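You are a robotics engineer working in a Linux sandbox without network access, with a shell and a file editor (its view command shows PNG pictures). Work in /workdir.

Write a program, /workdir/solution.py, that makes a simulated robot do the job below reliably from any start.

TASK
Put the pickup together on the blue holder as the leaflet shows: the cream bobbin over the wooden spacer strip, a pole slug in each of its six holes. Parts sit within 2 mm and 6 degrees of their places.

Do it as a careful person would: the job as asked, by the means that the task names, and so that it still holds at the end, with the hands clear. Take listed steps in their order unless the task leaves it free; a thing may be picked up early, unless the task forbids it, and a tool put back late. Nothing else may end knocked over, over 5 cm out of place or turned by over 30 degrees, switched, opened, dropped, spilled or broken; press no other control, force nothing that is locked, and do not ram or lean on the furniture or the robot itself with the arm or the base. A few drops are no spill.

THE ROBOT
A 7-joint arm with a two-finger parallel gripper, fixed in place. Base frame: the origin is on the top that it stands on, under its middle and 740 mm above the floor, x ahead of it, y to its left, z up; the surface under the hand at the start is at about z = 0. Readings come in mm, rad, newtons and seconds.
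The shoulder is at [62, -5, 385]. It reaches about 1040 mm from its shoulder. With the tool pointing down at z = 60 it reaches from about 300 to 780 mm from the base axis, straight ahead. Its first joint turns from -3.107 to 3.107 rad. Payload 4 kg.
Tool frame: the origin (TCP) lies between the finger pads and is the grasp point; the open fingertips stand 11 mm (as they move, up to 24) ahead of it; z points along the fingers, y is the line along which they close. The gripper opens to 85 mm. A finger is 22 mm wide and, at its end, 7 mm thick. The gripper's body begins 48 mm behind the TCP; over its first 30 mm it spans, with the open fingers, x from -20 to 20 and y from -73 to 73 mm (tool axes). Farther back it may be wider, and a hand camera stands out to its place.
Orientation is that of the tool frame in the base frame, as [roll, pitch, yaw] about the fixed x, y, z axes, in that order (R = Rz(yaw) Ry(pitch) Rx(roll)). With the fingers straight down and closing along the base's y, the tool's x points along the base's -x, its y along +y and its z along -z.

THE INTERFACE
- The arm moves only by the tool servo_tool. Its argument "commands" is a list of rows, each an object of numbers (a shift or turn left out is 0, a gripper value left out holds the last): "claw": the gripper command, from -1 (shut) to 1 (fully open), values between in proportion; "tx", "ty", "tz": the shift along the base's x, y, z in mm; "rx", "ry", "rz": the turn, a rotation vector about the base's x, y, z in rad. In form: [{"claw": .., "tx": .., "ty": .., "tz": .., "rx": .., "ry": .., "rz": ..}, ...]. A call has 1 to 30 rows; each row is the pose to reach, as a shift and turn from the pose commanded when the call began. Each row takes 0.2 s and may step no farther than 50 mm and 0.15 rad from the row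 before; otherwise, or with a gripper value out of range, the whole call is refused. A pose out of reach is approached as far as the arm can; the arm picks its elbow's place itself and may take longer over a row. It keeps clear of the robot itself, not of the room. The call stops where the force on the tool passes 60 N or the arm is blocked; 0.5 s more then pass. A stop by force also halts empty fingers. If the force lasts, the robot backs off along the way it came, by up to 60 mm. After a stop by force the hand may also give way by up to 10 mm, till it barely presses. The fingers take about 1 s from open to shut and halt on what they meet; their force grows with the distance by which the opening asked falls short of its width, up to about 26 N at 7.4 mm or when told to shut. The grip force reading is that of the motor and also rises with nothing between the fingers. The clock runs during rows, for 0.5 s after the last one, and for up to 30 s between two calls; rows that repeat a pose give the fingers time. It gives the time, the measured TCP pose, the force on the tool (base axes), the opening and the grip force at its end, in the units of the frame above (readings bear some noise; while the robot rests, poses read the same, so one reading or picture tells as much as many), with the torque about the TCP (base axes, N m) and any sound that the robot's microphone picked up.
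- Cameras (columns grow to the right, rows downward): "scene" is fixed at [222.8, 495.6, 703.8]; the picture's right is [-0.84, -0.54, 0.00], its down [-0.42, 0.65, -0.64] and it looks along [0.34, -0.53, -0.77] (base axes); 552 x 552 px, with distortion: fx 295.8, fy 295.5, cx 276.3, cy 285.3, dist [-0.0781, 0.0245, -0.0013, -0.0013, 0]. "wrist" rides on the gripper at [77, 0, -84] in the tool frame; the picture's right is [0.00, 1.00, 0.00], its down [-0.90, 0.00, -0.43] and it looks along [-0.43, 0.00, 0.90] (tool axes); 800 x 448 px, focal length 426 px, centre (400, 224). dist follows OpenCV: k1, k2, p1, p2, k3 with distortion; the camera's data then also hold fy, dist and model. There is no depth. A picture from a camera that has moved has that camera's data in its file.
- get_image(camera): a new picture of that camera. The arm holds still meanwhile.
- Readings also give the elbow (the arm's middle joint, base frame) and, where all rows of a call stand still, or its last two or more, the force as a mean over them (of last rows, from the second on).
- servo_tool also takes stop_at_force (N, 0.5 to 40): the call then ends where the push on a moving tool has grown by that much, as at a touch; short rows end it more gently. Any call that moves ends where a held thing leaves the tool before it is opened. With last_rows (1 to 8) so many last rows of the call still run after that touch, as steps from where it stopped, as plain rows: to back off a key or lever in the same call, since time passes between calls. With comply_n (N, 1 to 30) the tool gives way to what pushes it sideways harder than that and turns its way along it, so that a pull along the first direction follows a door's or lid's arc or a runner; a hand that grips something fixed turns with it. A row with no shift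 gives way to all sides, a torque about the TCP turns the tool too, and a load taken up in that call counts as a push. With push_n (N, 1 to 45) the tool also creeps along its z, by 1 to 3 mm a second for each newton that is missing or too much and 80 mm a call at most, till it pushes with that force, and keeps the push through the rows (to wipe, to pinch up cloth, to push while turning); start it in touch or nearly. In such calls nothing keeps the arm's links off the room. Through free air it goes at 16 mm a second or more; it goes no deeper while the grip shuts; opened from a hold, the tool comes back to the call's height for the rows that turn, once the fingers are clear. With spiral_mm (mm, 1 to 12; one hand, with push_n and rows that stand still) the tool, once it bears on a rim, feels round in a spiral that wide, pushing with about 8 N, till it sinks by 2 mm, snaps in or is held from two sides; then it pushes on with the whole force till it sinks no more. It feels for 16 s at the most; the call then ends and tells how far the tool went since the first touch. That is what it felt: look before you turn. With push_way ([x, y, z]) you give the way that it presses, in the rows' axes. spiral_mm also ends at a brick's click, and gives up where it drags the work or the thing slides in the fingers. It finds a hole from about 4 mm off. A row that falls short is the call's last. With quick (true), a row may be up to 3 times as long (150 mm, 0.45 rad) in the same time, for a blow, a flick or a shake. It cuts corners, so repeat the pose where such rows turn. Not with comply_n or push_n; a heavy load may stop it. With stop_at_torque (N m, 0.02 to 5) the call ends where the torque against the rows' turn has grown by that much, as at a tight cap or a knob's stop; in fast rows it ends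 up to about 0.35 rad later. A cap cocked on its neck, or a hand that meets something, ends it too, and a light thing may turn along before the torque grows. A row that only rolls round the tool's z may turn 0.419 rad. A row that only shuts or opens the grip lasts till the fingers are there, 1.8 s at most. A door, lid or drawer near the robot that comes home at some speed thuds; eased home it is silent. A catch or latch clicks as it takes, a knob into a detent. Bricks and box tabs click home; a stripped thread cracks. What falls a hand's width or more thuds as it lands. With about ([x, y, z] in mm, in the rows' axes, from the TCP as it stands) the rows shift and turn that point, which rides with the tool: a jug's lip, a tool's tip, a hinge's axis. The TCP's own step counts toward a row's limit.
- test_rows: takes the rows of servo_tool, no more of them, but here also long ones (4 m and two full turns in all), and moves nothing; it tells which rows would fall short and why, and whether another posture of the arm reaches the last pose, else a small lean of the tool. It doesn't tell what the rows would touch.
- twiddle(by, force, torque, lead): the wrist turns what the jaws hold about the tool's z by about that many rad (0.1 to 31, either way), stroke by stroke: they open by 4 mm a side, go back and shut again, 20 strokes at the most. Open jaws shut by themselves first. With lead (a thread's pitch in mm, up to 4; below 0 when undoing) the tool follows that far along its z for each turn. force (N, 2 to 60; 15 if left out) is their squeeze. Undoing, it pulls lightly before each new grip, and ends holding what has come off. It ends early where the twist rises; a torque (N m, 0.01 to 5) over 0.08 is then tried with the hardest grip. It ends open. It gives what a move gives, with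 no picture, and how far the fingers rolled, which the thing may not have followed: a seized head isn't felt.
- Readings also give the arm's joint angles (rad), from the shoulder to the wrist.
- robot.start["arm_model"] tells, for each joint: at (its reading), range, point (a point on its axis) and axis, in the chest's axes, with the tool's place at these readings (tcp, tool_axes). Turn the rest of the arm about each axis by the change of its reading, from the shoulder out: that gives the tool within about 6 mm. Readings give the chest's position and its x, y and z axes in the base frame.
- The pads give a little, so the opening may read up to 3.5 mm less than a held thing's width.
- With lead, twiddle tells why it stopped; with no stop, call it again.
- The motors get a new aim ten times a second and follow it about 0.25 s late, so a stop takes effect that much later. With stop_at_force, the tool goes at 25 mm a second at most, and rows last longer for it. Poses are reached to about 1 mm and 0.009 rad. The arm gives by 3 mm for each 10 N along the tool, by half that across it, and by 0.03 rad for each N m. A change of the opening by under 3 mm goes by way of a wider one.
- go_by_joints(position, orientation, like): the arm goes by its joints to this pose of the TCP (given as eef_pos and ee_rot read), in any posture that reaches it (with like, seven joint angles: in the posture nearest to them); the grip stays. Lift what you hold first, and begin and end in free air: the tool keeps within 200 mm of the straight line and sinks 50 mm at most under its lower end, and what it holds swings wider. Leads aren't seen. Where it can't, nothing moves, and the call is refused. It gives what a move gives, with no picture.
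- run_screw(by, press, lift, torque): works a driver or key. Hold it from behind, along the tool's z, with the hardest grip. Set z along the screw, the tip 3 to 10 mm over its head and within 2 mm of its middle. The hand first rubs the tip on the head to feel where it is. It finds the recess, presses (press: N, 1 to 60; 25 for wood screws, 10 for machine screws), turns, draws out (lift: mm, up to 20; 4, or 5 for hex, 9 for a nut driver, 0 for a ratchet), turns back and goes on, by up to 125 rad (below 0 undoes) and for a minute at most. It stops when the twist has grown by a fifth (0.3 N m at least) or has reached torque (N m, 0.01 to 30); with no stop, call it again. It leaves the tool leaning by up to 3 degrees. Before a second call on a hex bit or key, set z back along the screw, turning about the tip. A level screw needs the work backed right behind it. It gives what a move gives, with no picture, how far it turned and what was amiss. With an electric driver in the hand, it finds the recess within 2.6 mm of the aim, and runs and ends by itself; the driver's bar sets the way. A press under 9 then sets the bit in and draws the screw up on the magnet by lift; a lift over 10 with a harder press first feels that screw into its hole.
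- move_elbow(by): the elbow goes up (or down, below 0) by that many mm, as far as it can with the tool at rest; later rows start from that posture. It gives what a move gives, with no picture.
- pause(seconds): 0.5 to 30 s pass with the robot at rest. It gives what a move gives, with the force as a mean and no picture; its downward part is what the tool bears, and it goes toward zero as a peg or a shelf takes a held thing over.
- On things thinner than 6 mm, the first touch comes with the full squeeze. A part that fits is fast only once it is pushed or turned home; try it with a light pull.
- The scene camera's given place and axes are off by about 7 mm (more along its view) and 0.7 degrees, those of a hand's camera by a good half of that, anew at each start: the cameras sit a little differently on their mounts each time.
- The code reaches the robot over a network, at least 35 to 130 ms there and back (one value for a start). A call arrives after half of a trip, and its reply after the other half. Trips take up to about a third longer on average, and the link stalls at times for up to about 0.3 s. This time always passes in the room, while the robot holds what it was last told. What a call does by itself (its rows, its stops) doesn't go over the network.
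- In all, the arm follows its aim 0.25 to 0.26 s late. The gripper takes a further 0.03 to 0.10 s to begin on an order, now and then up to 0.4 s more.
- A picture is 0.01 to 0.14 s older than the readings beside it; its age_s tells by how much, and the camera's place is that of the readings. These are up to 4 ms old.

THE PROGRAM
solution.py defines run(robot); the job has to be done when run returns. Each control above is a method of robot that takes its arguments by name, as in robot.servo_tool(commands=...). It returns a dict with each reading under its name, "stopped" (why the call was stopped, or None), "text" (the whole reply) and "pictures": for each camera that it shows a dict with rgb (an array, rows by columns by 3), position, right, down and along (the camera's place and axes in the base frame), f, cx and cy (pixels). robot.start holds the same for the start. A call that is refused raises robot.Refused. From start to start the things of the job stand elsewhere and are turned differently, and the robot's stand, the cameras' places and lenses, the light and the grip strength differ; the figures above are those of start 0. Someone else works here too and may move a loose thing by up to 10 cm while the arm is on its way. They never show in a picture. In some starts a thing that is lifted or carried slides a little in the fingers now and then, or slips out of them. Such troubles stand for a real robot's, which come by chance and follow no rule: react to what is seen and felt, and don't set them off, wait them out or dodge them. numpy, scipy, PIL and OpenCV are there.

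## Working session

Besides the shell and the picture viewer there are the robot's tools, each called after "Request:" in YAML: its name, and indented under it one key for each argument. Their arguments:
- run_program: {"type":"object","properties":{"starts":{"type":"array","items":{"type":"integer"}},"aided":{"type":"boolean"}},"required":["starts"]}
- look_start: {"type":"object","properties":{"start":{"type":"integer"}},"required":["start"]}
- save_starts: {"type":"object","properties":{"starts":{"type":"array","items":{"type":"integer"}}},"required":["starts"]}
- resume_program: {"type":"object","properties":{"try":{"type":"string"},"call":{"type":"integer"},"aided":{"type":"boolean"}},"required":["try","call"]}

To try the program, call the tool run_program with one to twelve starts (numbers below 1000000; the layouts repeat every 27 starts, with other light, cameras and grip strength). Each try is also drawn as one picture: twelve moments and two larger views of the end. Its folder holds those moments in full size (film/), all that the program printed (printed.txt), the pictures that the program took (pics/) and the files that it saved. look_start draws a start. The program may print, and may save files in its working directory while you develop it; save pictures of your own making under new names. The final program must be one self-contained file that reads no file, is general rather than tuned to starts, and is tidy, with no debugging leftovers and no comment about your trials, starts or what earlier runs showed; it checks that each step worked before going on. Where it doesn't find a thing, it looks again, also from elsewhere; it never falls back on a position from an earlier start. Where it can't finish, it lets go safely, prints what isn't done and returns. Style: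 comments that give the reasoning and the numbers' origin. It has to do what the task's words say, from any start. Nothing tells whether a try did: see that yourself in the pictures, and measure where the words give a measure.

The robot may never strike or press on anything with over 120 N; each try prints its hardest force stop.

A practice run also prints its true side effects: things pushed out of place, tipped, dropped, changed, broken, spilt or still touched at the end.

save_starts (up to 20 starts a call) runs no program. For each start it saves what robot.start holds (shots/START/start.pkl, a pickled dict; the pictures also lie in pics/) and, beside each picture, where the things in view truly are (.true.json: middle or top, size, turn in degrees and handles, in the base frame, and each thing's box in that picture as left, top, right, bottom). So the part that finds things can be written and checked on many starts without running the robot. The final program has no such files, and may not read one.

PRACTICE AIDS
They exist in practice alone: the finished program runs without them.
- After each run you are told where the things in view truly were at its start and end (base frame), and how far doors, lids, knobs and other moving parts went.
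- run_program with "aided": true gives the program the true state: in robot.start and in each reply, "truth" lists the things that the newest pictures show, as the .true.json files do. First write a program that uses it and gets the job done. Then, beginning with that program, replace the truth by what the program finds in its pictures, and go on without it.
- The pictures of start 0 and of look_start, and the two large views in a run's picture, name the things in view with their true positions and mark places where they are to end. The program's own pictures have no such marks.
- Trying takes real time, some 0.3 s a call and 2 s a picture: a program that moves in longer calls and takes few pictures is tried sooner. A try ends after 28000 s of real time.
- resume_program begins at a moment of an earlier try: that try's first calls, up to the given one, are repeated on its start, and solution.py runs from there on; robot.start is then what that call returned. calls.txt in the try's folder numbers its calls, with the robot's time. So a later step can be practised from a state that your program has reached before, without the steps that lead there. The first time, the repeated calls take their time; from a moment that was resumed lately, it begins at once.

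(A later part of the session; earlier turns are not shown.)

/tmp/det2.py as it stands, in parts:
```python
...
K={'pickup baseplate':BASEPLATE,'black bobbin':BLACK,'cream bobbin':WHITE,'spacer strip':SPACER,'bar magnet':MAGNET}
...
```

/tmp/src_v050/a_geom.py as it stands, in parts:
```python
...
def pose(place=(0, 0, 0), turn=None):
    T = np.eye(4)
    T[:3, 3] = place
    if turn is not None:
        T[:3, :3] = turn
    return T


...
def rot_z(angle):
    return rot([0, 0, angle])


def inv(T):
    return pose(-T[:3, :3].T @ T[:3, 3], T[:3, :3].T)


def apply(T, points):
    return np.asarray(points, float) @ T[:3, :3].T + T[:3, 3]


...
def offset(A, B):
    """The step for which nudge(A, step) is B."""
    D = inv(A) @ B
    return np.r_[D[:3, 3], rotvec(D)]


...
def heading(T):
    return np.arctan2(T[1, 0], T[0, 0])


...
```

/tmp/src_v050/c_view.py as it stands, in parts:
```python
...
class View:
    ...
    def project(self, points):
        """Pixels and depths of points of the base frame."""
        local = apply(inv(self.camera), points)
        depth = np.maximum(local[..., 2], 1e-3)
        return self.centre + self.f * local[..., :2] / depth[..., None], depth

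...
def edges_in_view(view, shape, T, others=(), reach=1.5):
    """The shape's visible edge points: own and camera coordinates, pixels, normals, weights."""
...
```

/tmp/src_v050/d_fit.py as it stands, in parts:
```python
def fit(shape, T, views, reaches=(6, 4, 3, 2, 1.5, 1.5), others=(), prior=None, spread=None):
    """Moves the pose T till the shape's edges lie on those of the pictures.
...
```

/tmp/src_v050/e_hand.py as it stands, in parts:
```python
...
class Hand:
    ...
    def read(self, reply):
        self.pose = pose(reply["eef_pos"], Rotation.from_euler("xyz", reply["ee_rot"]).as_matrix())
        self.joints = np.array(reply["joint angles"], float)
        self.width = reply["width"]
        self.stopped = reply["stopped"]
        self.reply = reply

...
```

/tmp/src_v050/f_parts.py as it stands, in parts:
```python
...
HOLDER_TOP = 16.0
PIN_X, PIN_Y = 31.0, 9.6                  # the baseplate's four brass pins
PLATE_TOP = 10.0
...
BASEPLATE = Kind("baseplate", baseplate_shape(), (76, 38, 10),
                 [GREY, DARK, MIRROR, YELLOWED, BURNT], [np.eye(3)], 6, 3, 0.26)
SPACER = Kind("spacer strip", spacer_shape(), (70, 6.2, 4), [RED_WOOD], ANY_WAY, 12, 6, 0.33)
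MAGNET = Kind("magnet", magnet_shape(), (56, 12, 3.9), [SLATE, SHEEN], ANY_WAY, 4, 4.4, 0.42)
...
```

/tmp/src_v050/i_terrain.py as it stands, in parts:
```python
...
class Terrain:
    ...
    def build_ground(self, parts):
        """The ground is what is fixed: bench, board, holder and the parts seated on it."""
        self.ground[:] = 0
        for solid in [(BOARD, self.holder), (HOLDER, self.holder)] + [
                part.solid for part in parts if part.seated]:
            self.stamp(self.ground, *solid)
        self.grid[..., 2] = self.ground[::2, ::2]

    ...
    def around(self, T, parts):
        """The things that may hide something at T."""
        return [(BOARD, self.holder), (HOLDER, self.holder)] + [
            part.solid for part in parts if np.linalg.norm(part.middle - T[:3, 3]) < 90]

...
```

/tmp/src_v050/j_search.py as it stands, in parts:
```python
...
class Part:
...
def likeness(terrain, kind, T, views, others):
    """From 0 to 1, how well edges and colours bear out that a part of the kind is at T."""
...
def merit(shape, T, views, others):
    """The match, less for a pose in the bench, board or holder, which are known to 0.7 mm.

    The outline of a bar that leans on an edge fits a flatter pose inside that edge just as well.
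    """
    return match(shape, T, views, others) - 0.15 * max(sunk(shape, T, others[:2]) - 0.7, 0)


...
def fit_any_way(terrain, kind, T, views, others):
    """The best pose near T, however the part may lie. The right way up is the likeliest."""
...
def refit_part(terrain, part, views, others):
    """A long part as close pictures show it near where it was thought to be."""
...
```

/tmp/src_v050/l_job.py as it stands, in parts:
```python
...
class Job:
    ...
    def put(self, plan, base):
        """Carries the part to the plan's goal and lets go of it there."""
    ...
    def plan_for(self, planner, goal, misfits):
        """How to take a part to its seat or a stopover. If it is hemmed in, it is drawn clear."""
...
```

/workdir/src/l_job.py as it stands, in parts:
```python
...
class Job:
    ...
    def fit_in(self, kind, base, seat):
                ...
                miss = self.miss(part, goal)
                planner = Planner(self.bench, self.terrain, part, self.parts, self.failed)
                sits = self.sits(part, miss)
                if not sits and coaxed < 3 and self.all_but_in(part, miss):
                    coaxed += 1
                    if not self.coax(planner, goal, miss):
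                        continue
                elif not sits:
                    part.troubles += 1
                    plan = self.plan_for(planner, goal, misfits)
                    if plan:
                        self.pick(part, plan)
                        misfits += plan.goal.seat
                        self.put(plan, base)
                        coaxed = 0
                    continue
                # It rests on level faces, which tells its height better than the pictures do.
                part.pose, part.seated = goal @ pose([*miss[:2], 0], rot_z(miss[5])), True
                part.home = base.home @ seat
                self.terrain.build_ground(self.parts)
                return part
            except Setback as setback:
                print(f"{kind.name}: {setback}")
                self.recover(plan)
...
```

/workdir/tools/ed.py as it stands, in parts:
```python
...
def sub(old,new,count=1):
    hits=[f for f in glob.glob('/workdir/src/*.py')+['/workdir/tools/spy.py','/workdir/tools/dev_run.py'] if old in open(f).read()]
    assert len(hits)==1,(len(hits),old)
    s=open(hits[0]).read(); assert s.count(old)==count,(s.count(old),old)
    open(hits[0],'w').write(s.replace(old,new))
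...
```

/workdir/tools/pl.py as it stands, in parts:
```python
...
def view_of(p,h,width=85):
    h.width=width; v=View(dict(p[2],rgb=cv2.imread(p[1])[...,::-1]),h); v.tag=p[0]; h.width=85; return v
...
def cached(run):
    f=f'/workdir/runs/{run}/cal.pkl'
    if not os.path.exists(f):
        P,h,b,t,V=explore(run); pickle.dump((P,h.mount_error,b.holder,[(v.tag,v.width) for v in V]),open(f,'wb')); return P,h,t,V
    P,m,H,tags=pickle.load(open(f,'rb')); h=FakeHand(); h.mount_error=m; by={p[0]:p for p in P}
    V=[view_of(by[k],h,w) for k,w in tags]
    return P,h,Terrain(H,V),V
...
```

View /workdir/pics/m.png

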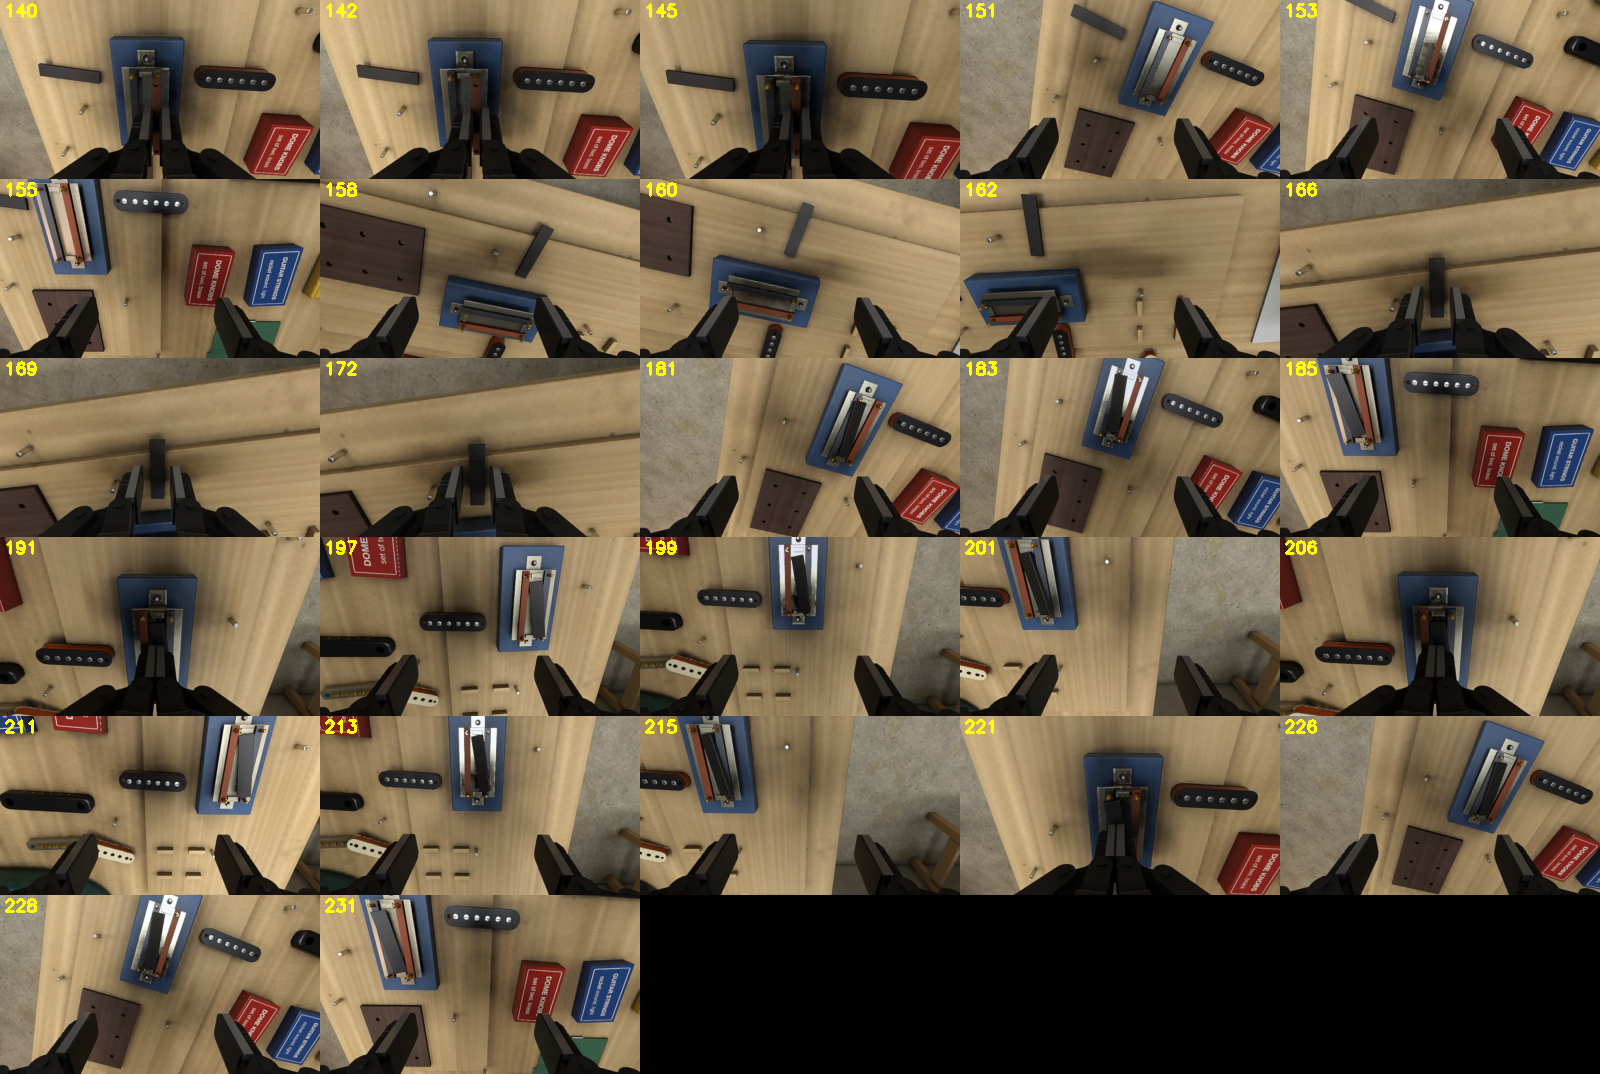

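```bash
cd /workdir; python3 - <<'E'
import cv2,glob,numpy as np
fs=sorted(glob.glob('runs/050_start1051/pics/*_wrist.png'))
fs=[f for f in fs if 232<=int(f.split('/')[-1][:3])]
print(len(fs),[f.split('/')[-1][:3] for f in fs])
E
cat > /tmp/r1.py <<'E'
exec(open('/workdir/tools/pl.py').read())
cv2.setNumThreads(1)
P,h,t,V=cached('050_start1051'); by={p[0]:p for p in P}; H=t.holder
print(H[:3,3],np.degrees(heading(H)))
for p in P:
    if p[0]>=176:
        T=p[3]; tip=apply(inv(H),apply(T,[0,0,24.2])); print(p[0],tip.round(1),round(np.degrees(np.arccos(-T[2,2]))),end=' | ')
E
timeout 300 python3 /tmp/r1.py; cat src/k_*.py
```

```text
85 ['234', '238', '240', '242', '246', '248', '251', '256', '258', '260', '263', '265', '267', '269', '271', '273', '275', '278', '280', '282', '284', '286', '288', '290', '293', '295', '297', '299', '301', '303', '305', '308', '310', '312', '314', '316', '318', '320', '322', '324', '327', '329', '331', '333', '335', '337', '339', '341', '343', '346', '348', '350', '352', '354', '356', '358', '360', '362', '366', '368', '371', '377', '379', '381', '384', '386', '388', '390', '392', '394', '397', '399', '402', '409', '411', '413', '415', '417', '419', '421', '423', '425', '427', '430', '432']
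[470.   395.27   8.84] -179.9779204155298


# ---------------------------------------------------------------------------------------------
# Choosing a grasp that works both where a part lies and where it is to go.
# ---------------------------------------------------------------------------------------------

PAD = 11.0      # half a finger's width
RELEASE = 4.0   # by how much the fingers open to let go
LEANS = np.radians([0, 8, -8, 16, -16, 25, -25, 35, -35, 45, -45, 52, -52, 58, -58])
# One finger's underside, as (x, out from the pad's face, back from the tip), and its weight as a
# share of a full hit. It is 7 mm thick at the end, 14 mm at 18 mm back and 20 mm at 36 mm back.
FINGER = np.array([(x, out, 0, 1 / 14) for x in np.linspace(-PAD, PAD, 7) for out in (0, 3.5, 7)]
                  + [(x, out, back, 1 / 14) for x in (-PAD, PAD) for out in (0, 7)
                     for back in (4, 9, 15, 24)]
                  + [(x, out, back, 1 / 20) for x in np.linspace(-PAD, PAD, 5)
                     for out, back in ((10, 9), (14, 18), (20, 36), (35, 48))])
# Points 4 mm under the spheres round the hand: a sphere's middle, and the way from there.
BELLY = np.array([np.r_[sphere[:3], (sphere[3] + 4) * slanted(k * np.pi / 3, 0.9 * (k < 6))]
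                  for sphere in BODY[:8] for k in range(7)])


class Goal:
    """A pose to put a part in, from at most so high (mm), and what it costs to choose it."""

    def __init__(self, T, drop, cost=0.0, seat=False):
        self.pose, self.drop, self.cost, self.seat = T, drop, cost, seat


class Plan:
    """tool: where to grasp; held: the part in the tool's frame; lift: over the goal, to let go."""

    def __init__(self, tool, held, width, opening, goal, lift, cost):
        self.tool, self.held, self.width, self.opening = tool, held, width, opening
        self.goal, self.lift, self.cost = goal, lift, cost


def closings(part):
    """Lines to close the fingers along: (the part's pose, the line, its angle to the faces)."""
    T = part.pose
    if part.kind is not SLUG:
        stances = [(T, axis) for axis in range(3)]
    elif abs(T[2, 2]) > 0.7:
        stances = [(T @ pose(turn=rot_z(k * np.pi / 12)), 1) for k in range(12)]
    else:
        across = unit(np.cross(UP, T[:3, 2]))
        T = pose(T[:3, 3], np.c_[np.cross(across, T[:3, 2]), across, T[:3, 2]])
        stances = [(T, 1), (T, 2)]
    # Near the end of the arm's reach, the tool has to lean away from the robot.
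    outward = unit((part.middle - SHOULDER) * [1, 1, 0])
    far = not reachable(pose(part.middle + 25 * UP, POINT_DOWN), 25)
    for stance, axis in stances:
        normal = stance[:3, axis]
        level, slope = unit(normal * [1, 1, 0]), np.arcsin(min(abs(normal[2]), 1))
        lines = [normal] * bool(0.035 < slope < 0.8) + [level] * bool(slope < 0.9)
        if far and slope < 0.9 and abs(level @ outward) > 0.4 and len(stances) < 4:
            lines += [unit(level + rise * np.sign(level @ outward) * UP) for rise in (0.13, 0.22)]
        for line in lines:
            yield stance, line, np.arccos(min(abs(line @ normal), 1))


def bites(points, shifts, least):
    """Ways to set the pads on a part's points, which are given in the tool's axes.

    Rows of: the TCP's place, the width, the depth, and a cost. The hold is the better the more
    points touch well inside both pads, and the farther the part could slide before it drops.
    """
    rows = []
    for shift in shifts:
        beside = points[np.abs(points[:, 0] - shift) < PAD + 1]
        # The fingers can't span the baseplate's feet, but may stop over them.
        floor = beside[np.abs(beside[:, 1]) > OPEN / 2 - 3, 2].min(initial=np.inf) - 1.2
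        x, y, z = beside[beside[:, 2] < floor].T
        if len(x) < 4:
            continue
        sides = (y > y.max() - 0.3, y < y.min() + 0.3)
        depths = np.r_[least:7:0.5, 7:12]
        tips = max(z[side].min() for side in sides) + depths
        inside = np.minimum(tips[:, None] - z, PAD - np.abs(x - shift)).clip(0, 4)
        firms = np.min([inside[:, side].sum(1) for side in sides], 0).clip(0, 80)
        width, middle = np.ptp(y), (y.max() + y.min()) / 2
        rows += [(shift, middle, tip - tip_ahead(width), width, depth,
                  2 / np.sqrt(firm) + 4 / (depth + 2) + 0.3 * (width > 45) + (shift / 25) ** 2)
                 for tip, depth, firm in zip(tips, depths, firms) if firm > 2 and tip < floor]
    return rows


def grasps(part):
    """Arrays over all grasps: tool poses, the part's poses, widths, skews and basic costs."""
    # The pads lose a flat side that they overlap by 2 mm, and hold it at 3 mm.
    shifts, slants, least, standing = np.arange(-24, 25, 4), LEANS, 3, False
    if part.kind is SLUG:
        standing = abs(part.pose[2, 2]) > 0.7
        shifts = np.array([-8.5, -6, 0, 6, 8.5]) if standing else np.arange(-14, 15)
        slants, least = (LEANS[:7], 3) if standing else (LEANS, 1.5)
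    found = []
    for stance, line, skew in closings(part):
        points = apply(stance, part.kind.shape.skin) - part.middle
        down = unit(line[2] * line - UP)
        for slant in slants:
            ahead = rot(line * slant) @ down
            R = np.c_[np.cross(line, ahead), line, ahead]
            for *place, width, depth, cost in bites(points @ R, shifts, least):
                # Pads that meet a standing slug only at its top can knock it over.
                cost += (1.2 * np.arccos(min(-ahead[2], 1)) + 2 * skew
                         + 0.4 * max(6 - depth, 0) * standing)
                if part.lies and abs(slant) > 0.4:
                    # The corners of leaning pads squirt it out if they pinch within 4 mm of an end.
                    corner = R @ np.add(place, [-PAD * np.sign(R[2, 0]), 0, tip_ahead(width)])
                    cost += 3 * max(abs(corner @ stance[:3, 2]) - (SLUG_LENGTH / 2 - 4), 0)
                for turn in (1, -1):
                    # A slug is best seen, and its hole too, on the camera's side of the pads.
                    hidden = 0.04 * abs(turn * place[0] + 6) * standing
                    found.append((pose(part.middle + R @ place, R * [turn, turn, 1]), stance,
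                                  width, skew, cost + hidden))
    if not found:
        raise Setback("it offers the fingers no hold")
    return [np.array(column) for column in zip(*found)]


def hand_points(tools, widths, openings):
    """For each tool pose, the points of the fingers and of the underside of the hand's body."""
    tips = np.maximum(tip_ahead(widths), tip_ahead(openings))
    x, out, back = FINGER[:, :3].T
    # The pads' faces sweep in to the part.
    half = np.where(out > 0, openings[:, None], widths[:, None] + 1) / 2
    x, y, z = np.broadcast_arrays(x, half + out, tips[:, None] - back)
    local = np.hstack([np.dstack([x, y, z]), np.dstack([x, -y, z]),
                       np.tile(BELLY[:, :3], (len(tools), 1, 1))])
    points = local @ tools[:, :3, :3].transpose(0, 2, 1) + tools[:, None, :3, 3]
    points[:, -len(BELLY):] += BELLY[:, 3:]
    return points


class Planner:
    """Weighs grasps of one part against the bench as it is now."""

    WEIGHTS = np.r_[FINGER[:, 3], FINGER[:, 3], np.full(len(BELLY), 0.5)]

    def __init__(self, bench, terrain, part, parts, failed):
        self.bench, self.terrain, self.part, self.failed = bench, terrain, part, failed
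        fixed, loose = terrain.ground, terrain.clutter.copy()
        for known in parts:
            loose[terrain.outline(apply(known.pose, known.kind.shape.skin), 2.5)] = 0
        for other in parts:
            if other is not part and not other.seated:
                terrain.stamp(loose, *other.solid)
        self.fixed, self.loose = (cv2.dilate(h, np.ones((3, 3))) for h in (fixed, loose))
        self.near = cv2.dilate(np.maximum(fixed, loose), np.ones((9, 9)))

    def depth(self, heights, points):
        return self.terrain.read(heights, points) - points[..., 2]

    def crowding(self, points):
        """The cost of setting the fingers on loose things, or within 4 mm of anything."""
        hit = (self.depth(self.loose, points) + 0.3).clip(0, 5) @ self.WEIGHTS
        return 1.5 * hit + 0.25 * self.depth(self.near, points).clip(0, 4) @ self.WEIGHTS

    def picks(self):
        """The grasps that get down to the part, the best first."""
        tools, stances, widths, skews, costs = grasps(self.part)
        for failed in self.failed:
            apart = np.linalg.norm(tools[:, :3, 3] - failed[:3, 3], axis=1)
            across = np.linalg.norm(np.cross(tools[:, :3, 1], failed[:3, 1]), axis=1)
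            costs = costs + 1.5 * np.exp(-(apart / 8) ** 2 - (across / 0.3) ** 2)
        openings = np.minimum(widths[:, None] + [9, 6, 3.5], OPEN)
        totals = costs[:, None] + [0, 0.15, 0.6]
        for some in np.array_split(np.arange(len(tools)), len(tools) // 1000 + 1):
            for k in range(3):
                points = hand_points(tools[some], widths[some], openings[some, k])
                gap = -self.depth(self.fixed, points).max(1)
                totals[some, k] += (self.crowding(points) + 0.5 * (1.4 - gap).clip(0)
                                    + 99 * (gap < 0.4))
        costs, openings = totals.min(1), np.choose(totals.argmin(1), openings.T)
        order = np.argsort(costs)[:(costs < 25).sum()]
        return [column[order] for column in (tools, stances, widths, openings, skews, costs)]

    def workable(self, T, width):
        above = shifted(T, 45 * UP)
        return (abs(spin_of(T)) < 2.8 and reachable(T, 6) and reachable(above, 3)
                and min(self.bench.room(P, width) for P in (T, above)) > 4)

    def plan(self, goals):
        """The cheapest way to get the part to one of the goals, or None."""
        picks, best = self.picks(), None
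        # A part held by its corners turns in the fingers; the baseplate's thin edges don't.
        askew = 0.15 if self.part.kind is BASEPLATE else 0.06
        # The magnet falls the last 3 mm into a slot with 1 mm of play: the pads have to centre it.
        widest = 20 if self.part.kind is MAGNET else OPEN
        # From less than 25 degrees above, the camera takes an error of height for one of distance.
        sight = unit([0, 0, 20] - CAMERA[:3, 3])
        for first in range(0, len(picks[0]), 300):
            tools, stances, widths, openings, skews, costs = (c[first:first + 300] for c in picks)
            able = np.array([self.workable(T, width) for T, width in zip(tools, openings)])
            helds = np.linalg.inv(tools) @ stances
            for goal in goals:
                bound = best.cost if best else np.inf
                ends = goal.pose @ np.linalg.inv(helds)
                exact = (skews < askew) & (widths < widest) & (ends[:, 2, :3] @ sight < -0.42)
                live = np.flatnonzero(able & (costs + goal.cost < bound) & (ends[:, 2, 2] < -0.5)
                                      & (exact | (not goal.seat)))
                if not len(live):
                    continue
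                points = hand_points(ends[live], widths[live], widths[live] + RELEASE)
                lifts = (self.depth(self.fixed, points).max(1) + 0.6).clip(0)
                points[..., 2] += lifts[:, None]
                totals = (costs[live] + goal.cost + 0.06 * lifts + 99 * (lifts > goal.drop)
                          + (2.5 if goal.seat else 1) * np.arccos(-ends[live, 2, 2].clip(-1, 1))
                          + 1.5 * (self.depth(self.loose, points).clip(0, 5) @ self.WEIGHTS))
                for k in np.argsort(totals)[:40]:
                    n = live[k]
                    total = totals[k] + sum(0.03 * spin_of(T) ** 2 for T in (tools[n], ends[n]))
                    if total < min(bound, 40) and self.workable(ends[n], widths[n]):
                        best = Plan(tools[n], helds[n], widths[n], openings[n], goal, lifts[k],
                                    total)
                        bound = total
            if best and best.cost < costs[-1]:
                break
        return best

    def way_out(self):
        """The level shift that takes the part clear of its neighbours, or into easier reach.

        It doesn't go back where the last one came from, nor near the bench's edge.
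        """
        skin = apply(self.part.pose, self.part.kind.shape.skin)
        heights = np.maximum(self.fixed, self.loose)
        wide = cv2.blur(cv2.dilate(heights, np.ones((15, 15))), (15, 15))
        shifts = [rot_z(k * np.pi / 8) @ [18, 0, 0] for k in range(16)]
        return min(shifts, key=lambda shift: (
            self.depth(wide, skin + shift).clip(0, 6).mean()
            + sum(3 * (self.depth(heights, skin + share * shift) - 1).clip(0, 4).mean()
                  for share in (0.3, 0.6, 1))
            + 0.05 * max(np.hypot(*(self.part.middle + shift - SHOULDER)[:2]) - 680, 0)
            + max(-unit(shift) @ self.part.drawn / 18, 0)
            + 9 * (apply(inv(self.terrain.holder), skin + shift)[:, 1].min() < FRONT_EDGE + 20)))

    def press(self, shift):
        """The tool's pose with the shut fingertips on the part's top, to go on by a shift."""
        skin = apply(self.part.pose, self.part.kind.shape.skin)
        top = skin[skin[:, 2] > skin[:, 2].max() - 0.8].mean(0)
        if self.part.tilt < 0.15:
            top[:2] = self.part.middle[:2]
        spots = [(x, y, tip_ahead(0)) for x in (0, 4, -4, 8, -8) for y in (0, 2.5, -2.5, 5, -5)]
        far = not reachable(pose(top + 25 * UP, POINT_DOWN), 25)
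        tilt = 0.2 * far * np.cross(unit((top - SHOULDER) * [1, 1, 0]), UP)[:2]
        turns = [tool_turn(k * np.pi / 12, tilt) for k in range(24)]
        tools = np.array([pose(top - R @ spot, R) for spot in spots for R in turns])
        points = hand_points(tools, *np.zeros((2, len(tools))))
        costs = np.linalg.norm((tools[:, :3, 3] - top)[:, :2], axis=1) / 10
        for moved in (points, points + shift / 2, points + shift):
            costs += self.crowding(moved) + 3 * (self.depth(self.fixed, moved).max(1) + 1).clip(0)
        return next((tools[k] for k in np.argsort(costs)
                     if costs[k] < 20 and self.workable(tools[k], 0)), None)

    def clear_spots(self, length, count):
        """Poses on the board round which so long a part and the fingers have room."""
        holder, spots = self.terrain.holder, []
        x, y = np.mgrid[-length / 2 - 12:length / 2 + 13:2, -34:35:2]
        patch = np.c_[x.ravel(), y.ravel(), 0 * x.ravel()]
        heights = np.maximum(self.fixed, self.loose)
        for x in range(-170, 171, 15):
            for y in range(-55, 66, 15):
                for yaw in np.arange(4) * np.pi / 4:
                    T = holder @ pose([x, y, 0], rot_z(yaw))
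                    over = self.depth(heights, apply(T, patch))
                    # The part itself must lie on the board; the fingers may be beyond its edge.
                    if np.abs(over[(np.abs(patch[:, :2]) < [length / 2 + 8, 22]).all(1)]).max() < 2:
                        spots.append((100 * np.mean(over > 2) + np.hypot(x, y - 20) / 100, T))
        chosen = []
        for _, T in sorted(spots, key=lambda spot: spot[0]):
            if len(chosen) < count and all(np.linalg.norm(offset(T, other) / [60, 60, 1, 1, 1, 0.7])
                                           > 1 for other in chosen):
                chosen.append(T)
        return chosen

    def rims(self):
        """Goals to stand a slug up: clear places just inside the board's back and right edges.

        A lying slug is taken at one corner of the leaning pads. Once it is upright, their other
        corner hangs lower than its foot, and needs the step down to the bench.
        """
        holder, heights = self.terrain.holder, np.maximum(self.fixed, self.loose)
        x, y = np.mgrid[-30:31:2, -30:31:2].reshape(2, -1)
        nearness = np.clip(1 - np.hypot(x, y) / 30, 0, 1) ** 2
        spots = [holder @ pose([*place, 0]) for place in
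                 [(x, 84.5) for x in range(-90, 191, 10)] + [(204.5, y) for y in range(20, 71, 10)]]
        chosen = []
        for T in sorted(spots, key=lambda T: abs(offset(holder, T)[0] - 60) / 200 + nearness @ (
                self.depth(heights, apply(T, np.c_[x, y, 0 * x])) > 1)):
            if len(chosen) < 5 and all(np.linalg.norm(offset(T, other)) > 35 for other in chosen):
                chosen.append(T)
        return [Goal(T @ pose(turn=rot_z(k * np.pi / 2)) @ turn, 0.3, 3)
                for T in chosen for k in range(4) for turn in SLUG.turns]

    def stand_up(self):
        """A plan for a lying slug: to a rim, or to lie where it can be stood up from."""
        rims, goals = self.rims(), []
        plan = self.plan(rims)
        # With nothing in the way, standing it up costs about 7.5.
        if plan and plan.cost < 10.5:
            return plan
        laid = pose(SLUG_RADIUS * UP, rot_y(np.pi / 2)) @ pose(-SLUG.middle)
        for T in self.clear_spots(SLUG_LENGTH, 8):
            later = copy(self)
            later.part = Part(SLUG, T @ laid, 1)
            next_plan = later.plan(rims)
            if next_plan:
                goals += [Goal(T @ laid @ pose(turn=rot_z(half)) @ turn, 0.8, next_plan.cost + 2)
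                          for half in (0, np.pi) for turn in SLUG.turns]
        return self.plan(rims + goals)

    def stopovers(self):
        """Where to put the part down to take it anew, if it can't go straight to its seat."""
        kind = self.part.kind
        spots = self.clear_spots(kind.size.max(), 6)
        # A part that can't be righted at once falls flat when it is let go aslant, or comes to
        # lie on its side if it was upside down.
        goals = []
        for roll, pitch, cost in ((0, 0, 3), (0.35, 0, 4.5), (0.75, 0, 6.5), (1.57, 0, 8),
                                  (0, 1.0, 9)):
            if roll + pitch > max(self.part.tilt - 0.4, 0):
                continue
            for sign in (1, -1) if roll + pitch else (1,):
                R = rot_x(sign * roll) @ rot_y(sign * pitch)
                rest = pose(-(kind.shape.skin @ R[2]).min() * UP, R)
                goals += [Goal(T @ pose(turn=rot_z(half)) @ rest @ turn,
                               0.3 if kind is SLUG else 6, cost)
                          for T in spots for half in (0, np.pi) for turn in kind.turns[::2]]
        return goals/tmp/r1.py:7: RuntimeWarning: invalid value encountered in arccos
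  T=p[3]; tip=apply(inv(H),apply(T,[0,0,24.2])); print(p[0],tip.round(1),round(np.degrees(np.arccos(-T[2,2]))),end=' | ')
Traceback (most recent call last):
  File "/tmp/r1.py", line 7, in <module>
    T=p[3]; tip=apply(inv(H),apply(T,[0,0,24.2])); print(p[0],tip.round(1),round(np.degrees(np.arccos(-T[2,2]))),end=' | ')
                                                                           ~~~~~^^^^^^^^^^^^^^^^^^^^^^^^^^^^^^^^
ValueError: cannot convert float NaN to integer
```

```bash
cd /workdir; cat > /tmp/r1.py <<'E'
exec(open('/workdir/tools/pl.py').read())
cv2.setNumThreads(1)
P,h,t,V=cached('050_start1051'); by={p[0]:p for p in P}; H=t.holder
for p in P:
    if p[0]>=176:
        T=p[3]; tip=apply(inv(H),apply(T,[0,0,24.2]))
        if tip[2]<60: print(p[0],tip.round(1),round(np.degrees(np.arccos(min(1,-T[2,2])))),round(np.degrees(heading(inv(H)@T))))
parts=[Part(BASEPLATE,H@pose([0,0,HOLDER_TOP]),1)]; parts.append(Part(SPACER,parts[0].pose@pose([0,PIN_Y,PLATE_TOP]),1))
W=[view_of(by[k],h) for k in (151,153,155)]
T=fit(BASEPLATE.shape,parts[0].pose,W,(6,4,3,2,1.5,1.5),spread=[0.7, 0.7, 0.02, 2e-4, 2e-4, 0.01]); parts[0].pose=T; parts[1].pose=T@pose([0,PIN_Y,PLATE_TOP])
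for p in parts: p.seated=True
t.build_ground(parts)
goal=T@pose([0,0,PLATE_TOP]); print('plate',offset(H,T).round(2))
m=Part(MAGNET,goal,0)
ims=[]
for tags in ((181,183,185),(197,199,201),(211,213,215),(226,228,231),(238,240,242),(256,258,260),(263,265,267),(356,358,360),(377,379,381),(384,386,388),(409,411,413),(415,417,419),(427,430,432)):
    W=[view_of(by[k],h) for k in tags]
    m=refit_part(t,m,W,t.around(m.pose,parts))
    o=min((offset(goal,m.pose@turn) for turn in MAGNET.turns),key=lambda o:np.linalg.norm(o[3:]))
    print(tags,f'{m.score:.2f} merit {merit(MAGNET.shape,m.pose,W,t.around(m.pose,parts)):.2f}',o[:3].round(1),np.degrees(o[3:]).round(1),flush=True)
    if tags[0] in (181,226,256,384,409,427):
      for v in W:
        im=cv2.imread(by[v.tag][1]); c=v.project(apply(goal,[0,0,2]))[0]; s=3
        M=np.array([[s,0,200-s*c[0]],[0,s,250-s*c[1]]]); im=cv2.warpAffine(im,M,(400,500),flags=cv2.INTER_CUBIC)
        px=edges_in_view(v,MAGNET.shape,m.pose,t.around(m.pose,parts))[2]
        for q in px: cv2.circle(im,tuple((M@[*q,1]).round().astype(int).tolist()),1,(0,255,0),-1)
        cv2.putText(im,str(v.tag),(4,20),0,0.7,(0,255,255),2); ims.append(cv2.resize(im,(280,350),interpolation=cv2.INTER_AREA))
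cv2.imwrite('pics/m.png',np.vstack([np.hstack(ims[i:i+6]) for i in range(0,len(ims),6)]))
E
timeout 500 python3 /tmp/r1.py; grep -n "def rub" -A22 src/*.py; grep -n "^MAGNET\|^SPACER\|^PIN_Y\|^PLATE_TOP" -A2 src/f_parts.py; grep -n "def baseplate_shape" -A22 src/f_parts.py
```

```text
191 [-0.8  0.4 32.3] 0 0
206 [-2.6  0.5 32.3] 1 0
221 [ 0.8 -4.7 33.2] 0 -180
234 [-4.1 -1.5 51.2] 7 -176
246 [-11.3   0.6  52.1] 14 -173
248 [-12.1   0.8  50.9] 14 -173
251 [-11.8  -2.   34.1] 14 -173
366 [-0.2  8.3 39.9] 35 -90
368 [-0.1  8.4 38.9] 35 -90
371 [ 0.8  9.  32. ] 35 -90
397 [-0.6 -9.4 41.6] 35 -91
399 [-1.4 -6.9 40.9] 35 -91
402 [-0.5 -7.6 31.1] 35 -91
plate [-0.55 -0.59 15.99  0.   -0.   -0.  ]
(181, 183, 185) 0.43 merit 0.33 [-0.6  0.6  0.7] [-4.4 -6.3 -3.2]
(197, 199, 201) 0.31 merit 0.40 [-1.8  2.1 -0.3] [24.8 -7.5 -2.1]
(211, 213, 215) 0.46 merit 0.45 [1.2 0.7 1.3] [-0.   0.   0.1]
(226, 228, 231) 0.78 merit 0.60 [ 1.3 -3.2  2.3] [-23.9  -0.6   7.1]
(238, 240, 242) 0.76 merit 0.57 [ 2.  -3.2  1.8] [-17.5   0.4   7.6]
(256, 258, 260) 0.85 merit 0.72 [0.9 1.  0.4] [-0.   0.  -0.1]
(263, 265, 267) 0.84 merit 0.69 [1.2 1.3 0.4] [-0.  0.  0.]
(356, 358, 360) 0.80 merit 0.62 [1.2 1.2 0.8] [-0.   0.   0.2]
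(377, 379, 381) 0.73 merit 0.53 [-1.1  1.3  2.1] [-0.   0.   0.1]
(384, 386, 388) 0.84 merit 0.71 [-1.2  2.3  0.1] [-0.   0.  -0.2]
(409, 411, 413) 0.81 merit 0.66 [0.2 0.5 0.2] [-3.  -1.3 -0.1]
(415, 417, 419) 0.81 merit 0.65 [-0.3  0.2  0.8] [-1.9 -2.1  0.9]
(427, 430, 432) 0.78 merit 0.56 [-0.2 -0.2  0.3] [-0.   0.   0.5]
src/e_hand.py:180:    def rub(self, shift, force=4.0):
src/e_hand.py-181-        """Draws the tool along by a level shift while it presses down."""
src/e_hand.py-182-        count = int(np.linalg.norm(shift) / 1.5) + 1
src/e_hand.py-183-        shares = np.r_[0, 0, np.arange(1, count + 1) / count, 1, 1, 1]
src/e_hand.py-184-        self.servo(self.rows([shifted(self.pose, share * shift) for share in shares]), push_n=force)
src/e_hand.py-185-
src/e_hand.py-186-    def grip(self, width):
src/e_hand.py-187-        claw = float(np.clip(width / (OPEN / 2) - 1, -1, 1))
src/e_hand.py-188-        self.servo([{"claw": claw}])
src/e_hand.py-189-
src/e_hand.py-190-    def lift_elbow(self):
src/e_hand.py-191-        """Left to itself, the elbow drifts sideways and down, to where the leaflets stand."""
src/e_hand.py-192-        wrist = wrist_of(self.pose)
src/e_hand.py-193-        far = np.linalg.norm(wrist)
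src/e_hand.py-194-        along = (UPPER_ARM ** 2 - FOREARM ** 2 + far ** 2) / (2 * far)
src/e_hand.py-195-        most = np.sqrt(max(UPPER_ARM ** 2 - along ** 2, 0)) * np.hypot(*wrist[:2]) / far
src/e_hand.py-196-        now = self.reply["elbow"][2] - SHOULDER[2] - along * wrist[2] / far
src/e_hand.py-197-        if now < 0.6 * most - 15:
src/e_hand.py-198-            print(f"  elbow {now:.0f} of {most:.0f}", self.joints.round(1))  # DEV
src/e_hand.py-199-            with suppress(self.robot.Refused):
src/e_hand.py-200-                self.read(self.robot.move_elbow(by=float(0.9 * most - now)))
src/e_hand.py-201-
src/e_hand.py-202-    def untwist(self):
11:PLATE_TOP = 10.0
12-HOLE_XS = 10.0 * (np.arange(6) - 2.5)     # a bobbin's poles
13-SLUG_RADIUS, SLUG_LENGTH = 2.4, 14.0
--
120:SPACER = Kind("spacer strip", spacer_shape(), (70, 6.2, 4), [RED_WOOD], ANY_WAY, 12, 6, 0.33)
121:MAGNET = Kind("magnet", magnet_shape(), (56, 12, 3.9), [SLATE, SHEEN], ANY_WAY, 4, 4.4, 0.42)
122-BLACK = Kind("black bobbin", bobbin_shape(True), (70, 18.5, 12), [DARK, COPPER], END_FOR_END,
123-             8, 4, 0.28)
34:def baseplate_shape():
35-    """The dark keeper bar lies on its -y side."""
36-    shape = Shape().box((-35.1, 35.1), (-18.9, 18.9), (PLATE_TOP - 1.5, PLATE_TOP))
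37-    shape.box((-34.9, 34.9), (-12.7, -6.6), (PLATE_TOP, PLATE_TOP + 3.9))
38-    for s in (1, -1):
39-        shape.box((s * 35, s * 47.4), (-6.9, 6.9), (0, 1.9))
40-        shape.box((s * 33.5, s * 35), (-6.9, 6.9), (0, PLATE_TOP - 1.5), 0, 0)
41-        shape.ring(s * 41, 0, 1.9, 2.6)
42-        shape.box((s * 29, s * 32.5), (-4.9, 4.9), (PLATE_TOP, PLATE_TOP + 3), 0.6, 0.2)
43-        shape.peg(s * PIN_X, PIN_Y, 1.3, (PLATE_TOP, 21))
44-        shape.peg(s * PIN_X, -PIN_Y, 1.3, (PLATE_TOP + 3.9, 21))
45-    return shape
46-
47-
48-def spacer_shape():
49-    shape = Shape().box((-35, 35), (-3.1, 3.1), (0, 4))
50-    for s in (1, -1):
51-        shape.ring(s * PIN_X, 0, 4, 1.87).ring(s * PIN_X, 0, 0, 1.87, -1)
52-    return shape
53-
54-
55-def magnet_shape():
56-    """Its ends count threefold: a strip of shadow has the same long edges, but no such ends."""
```

View /workdir/pics/m.png

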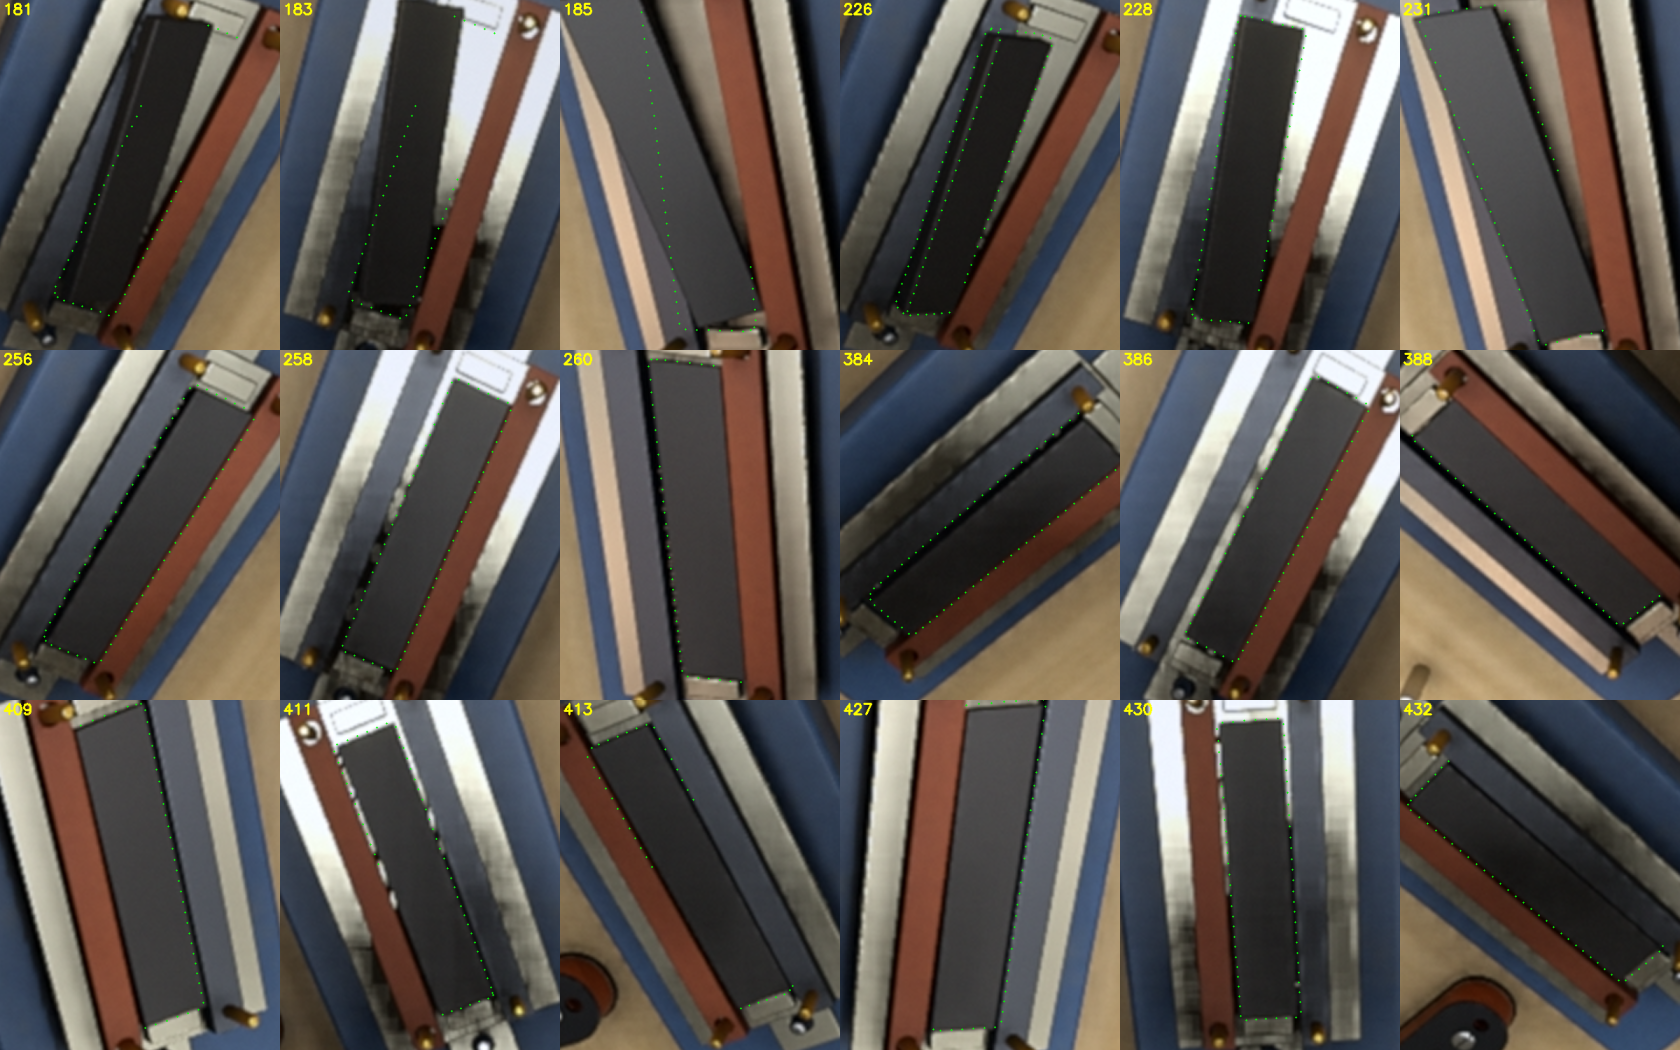

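```bash
cd /workdir; cat > /tmp/e.py <<'E'
exec(open('/workdir/tools/ed.py').read())
sub('''                    part.troubles += 1
                    plan = self.plan_for(planner, goal, misfits)
''','''                    # Even a grip that misses can shift the part, so pushes are due again after it.
                    part.troubles, coaxed = part.troubles + 1, 0
                    plan = self.plan_for(planner, goal, misfits)
''')
sub('''                        self.put(plan, base)
                        coaxed = 0
''','''                        self.put(plan, base)
''')
E
python3 /tmp/e.py; sed -n 122,139p src/j_search.py; cat > /tmp/r2.py <<'E'
exec(open('/workdir/tools/pl.py').read())
cv2.setNumThreads(1)
P,h,t,V=cached('050_start1051'); by={p[0]:p for p in P}; H=t.holder
parts=[Part(BASEPLATE,H@pose([0,0,HOLDER_TOP]),1)]; parts.append(Part(SPACER,parts[0].pose@pose([0,PIN_Y,PLATE_TOP]),1))
W=[view_of(by[k],h) for k in (151,153,155)]
T=fit(BASEPLATE.shape,parts[0].pose,W,(6,4,3,2,1.5,1.5),spread=[0.7, 0.7, 0.02, 2e-4, 2e-4, 0.01]); parts[0].pose=T; parts[1].pose=T@pose([0,PIN_Y,PLATE_TOP])
for p in parts: p.seated=True
t.build_ground(parts)
goal=T@pose([0,0,PLATE_TOP]); K=MAGNET
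def show(T,W,o):
    d=min((offset(goal,T@turn) for turn in MAGNET.turns),key=lambda o:np.linalg.norm(o[3:]))
    return f'like {likeness(t,K,T,W,o):.2f} merit {merit(K.shape,T,W,o):.2f} {d[:3].round(1)} {np.degrees(d[3:]).round(1)}'
for tags in ((151,153,155),(181,183,185),(197,199,201),(211,213,215),(226,228,231),(256,258,260)):
    W=[view_of(by[k],h) for k in tags]; o=t.around(goal,parts); t0=time.time()
    m=refit_part(t,Part(K,goal,0),W,o); print(tags,show(m.pose,W,o),f'{time.time()-t0:.1f}s')
    for a in (-0.2,0.2):
        t0=time.time(); F=fit_any_way(t,K,goal@pose(turn=rot_z(a)),W,o); print('    ',a,show(F,W,o),f'{time.time()-t0:.1f}s',flush=True)
E
timeout 500 python3 /tmp/r2.py
```

```text
        yield pose(points[row, column] - height * UP, rot_z(heading(terrain.holder) + yaw))


def attitudes(terrain, kind, T):
    """Poses about a level one: as it is, then leaning on something, on its side or upside down."""
    middle = apply(T, kind.middle)
    for roll, pitch in ((0, 0), (0, 0.15), (0, -0.15), (0.45, 0), (-0.45, 0), (0.9, 0), (-0.9, 0),
                        (1.57, 0), (-1.57, 0), (3.14, 0)):
        for yaw in (0, np.pi) if len(kind.turns) == 1 else (0,):
            R = T[:3, :3] @ rot_z(yaw) @ rot_y(pitch) @ rot_x(roll)
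            start = pose(middle - R @ kind.middle, R)
            # By an edge, it isn't known yet whether the part lies on the upper or lower level.
            points = apply(start, kind.shape.skin)
            ground = terrain.read(terrain.ground, points)
            low, high = ground.min() - points[:, 2].min(), (ground - points[:, 2]).max()
            for rise in (low, high) if high - low > 3 else (high,):
                yield shifted(start, rise * UP)

(151, 153, 155) like 0.00 merit 0.71 [ 1.3 -0.  -2.5] [7.1 0.  0.1] 0.7s
     -0.2 like 0.00 merit 0.68 [ 1.1 -0.  -2.5] [7.2 0.  0.1] 1.7s
     0.2 like 0.00 merit 0.72 [ 1.7 -0.  -2.5] [7.1 0.1 0.1] 1.8s
(181, 183, 185) like 0.43 merit 0.33 [-0.6  0.6  0.7] [-4.4 -6.3 -3.2] 1.0s
     -0.2 like 0.45 merit 0.31 [-0.7  0.2  1.6] [-6.9 -9.  -4.9] 1.4s
     0.2 like 0.35 merit 0.44 [-1.8 -3.9  5.5] [-33.8  -0.3   9.5] 1.1s
(197, 199, 201) like 0.43 merit 0.27 [-2.3  0.1  2.5] [-0.  0.  0.] 1.3s
     -0.2 like 0.36 merit 0.45 [ 1.8  3.  -1.7] [ 27.3 -13.   -3.3] 1.4s
     0.2 like 0.80 merit 0.64 [-1.8 -4.4  3.4] [-23.4   0.7   9.3] 1.7s
(211, 213, 215) like 0.46 merit 0.45 [1.1 0.7 1.3] [-0.   0.   0.1] 1.5s
     -0.2 like 0.44 merit 0.32 [ 1.  -0.2  0.8] [14.6 -0.8 -6.9] 1.2s
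     0.2 like 0.74 merit 0.55 [ 1.8 -4.5  3.7] [-24.5   0.8   9.4] 1.5s
(226, 228, 231) like 0.77 merit 0.59 [ 1.3 -3.2  2.6] [-23.9   0.1   7.5] 0.7s
     -0.2 like 0.41 merit 0.29 [-0.3 -1.1  4.7] [ -7.7 -14.1  -7.8] 1.0s
     0.2 like 0.77 merit 0.59 [ 1.3 -3.3  2.8] [-24.2   0.8   7.9] 1.0s
(256, 258, 260) like 0.85 merit 0.72 [0.9 1.  0.4] [-0.   0.  -0.1] 0.3s
     -0.2 like 0.85 merit 0.73 [0.9 0.9 0.4] [-2.4 -0.3 -0.1] 1.0s
     0.2 like 0.85 merit 0.73 [0.9 0.9 0.4] [-2.3 -0.3 -0.1] 1.4s
```

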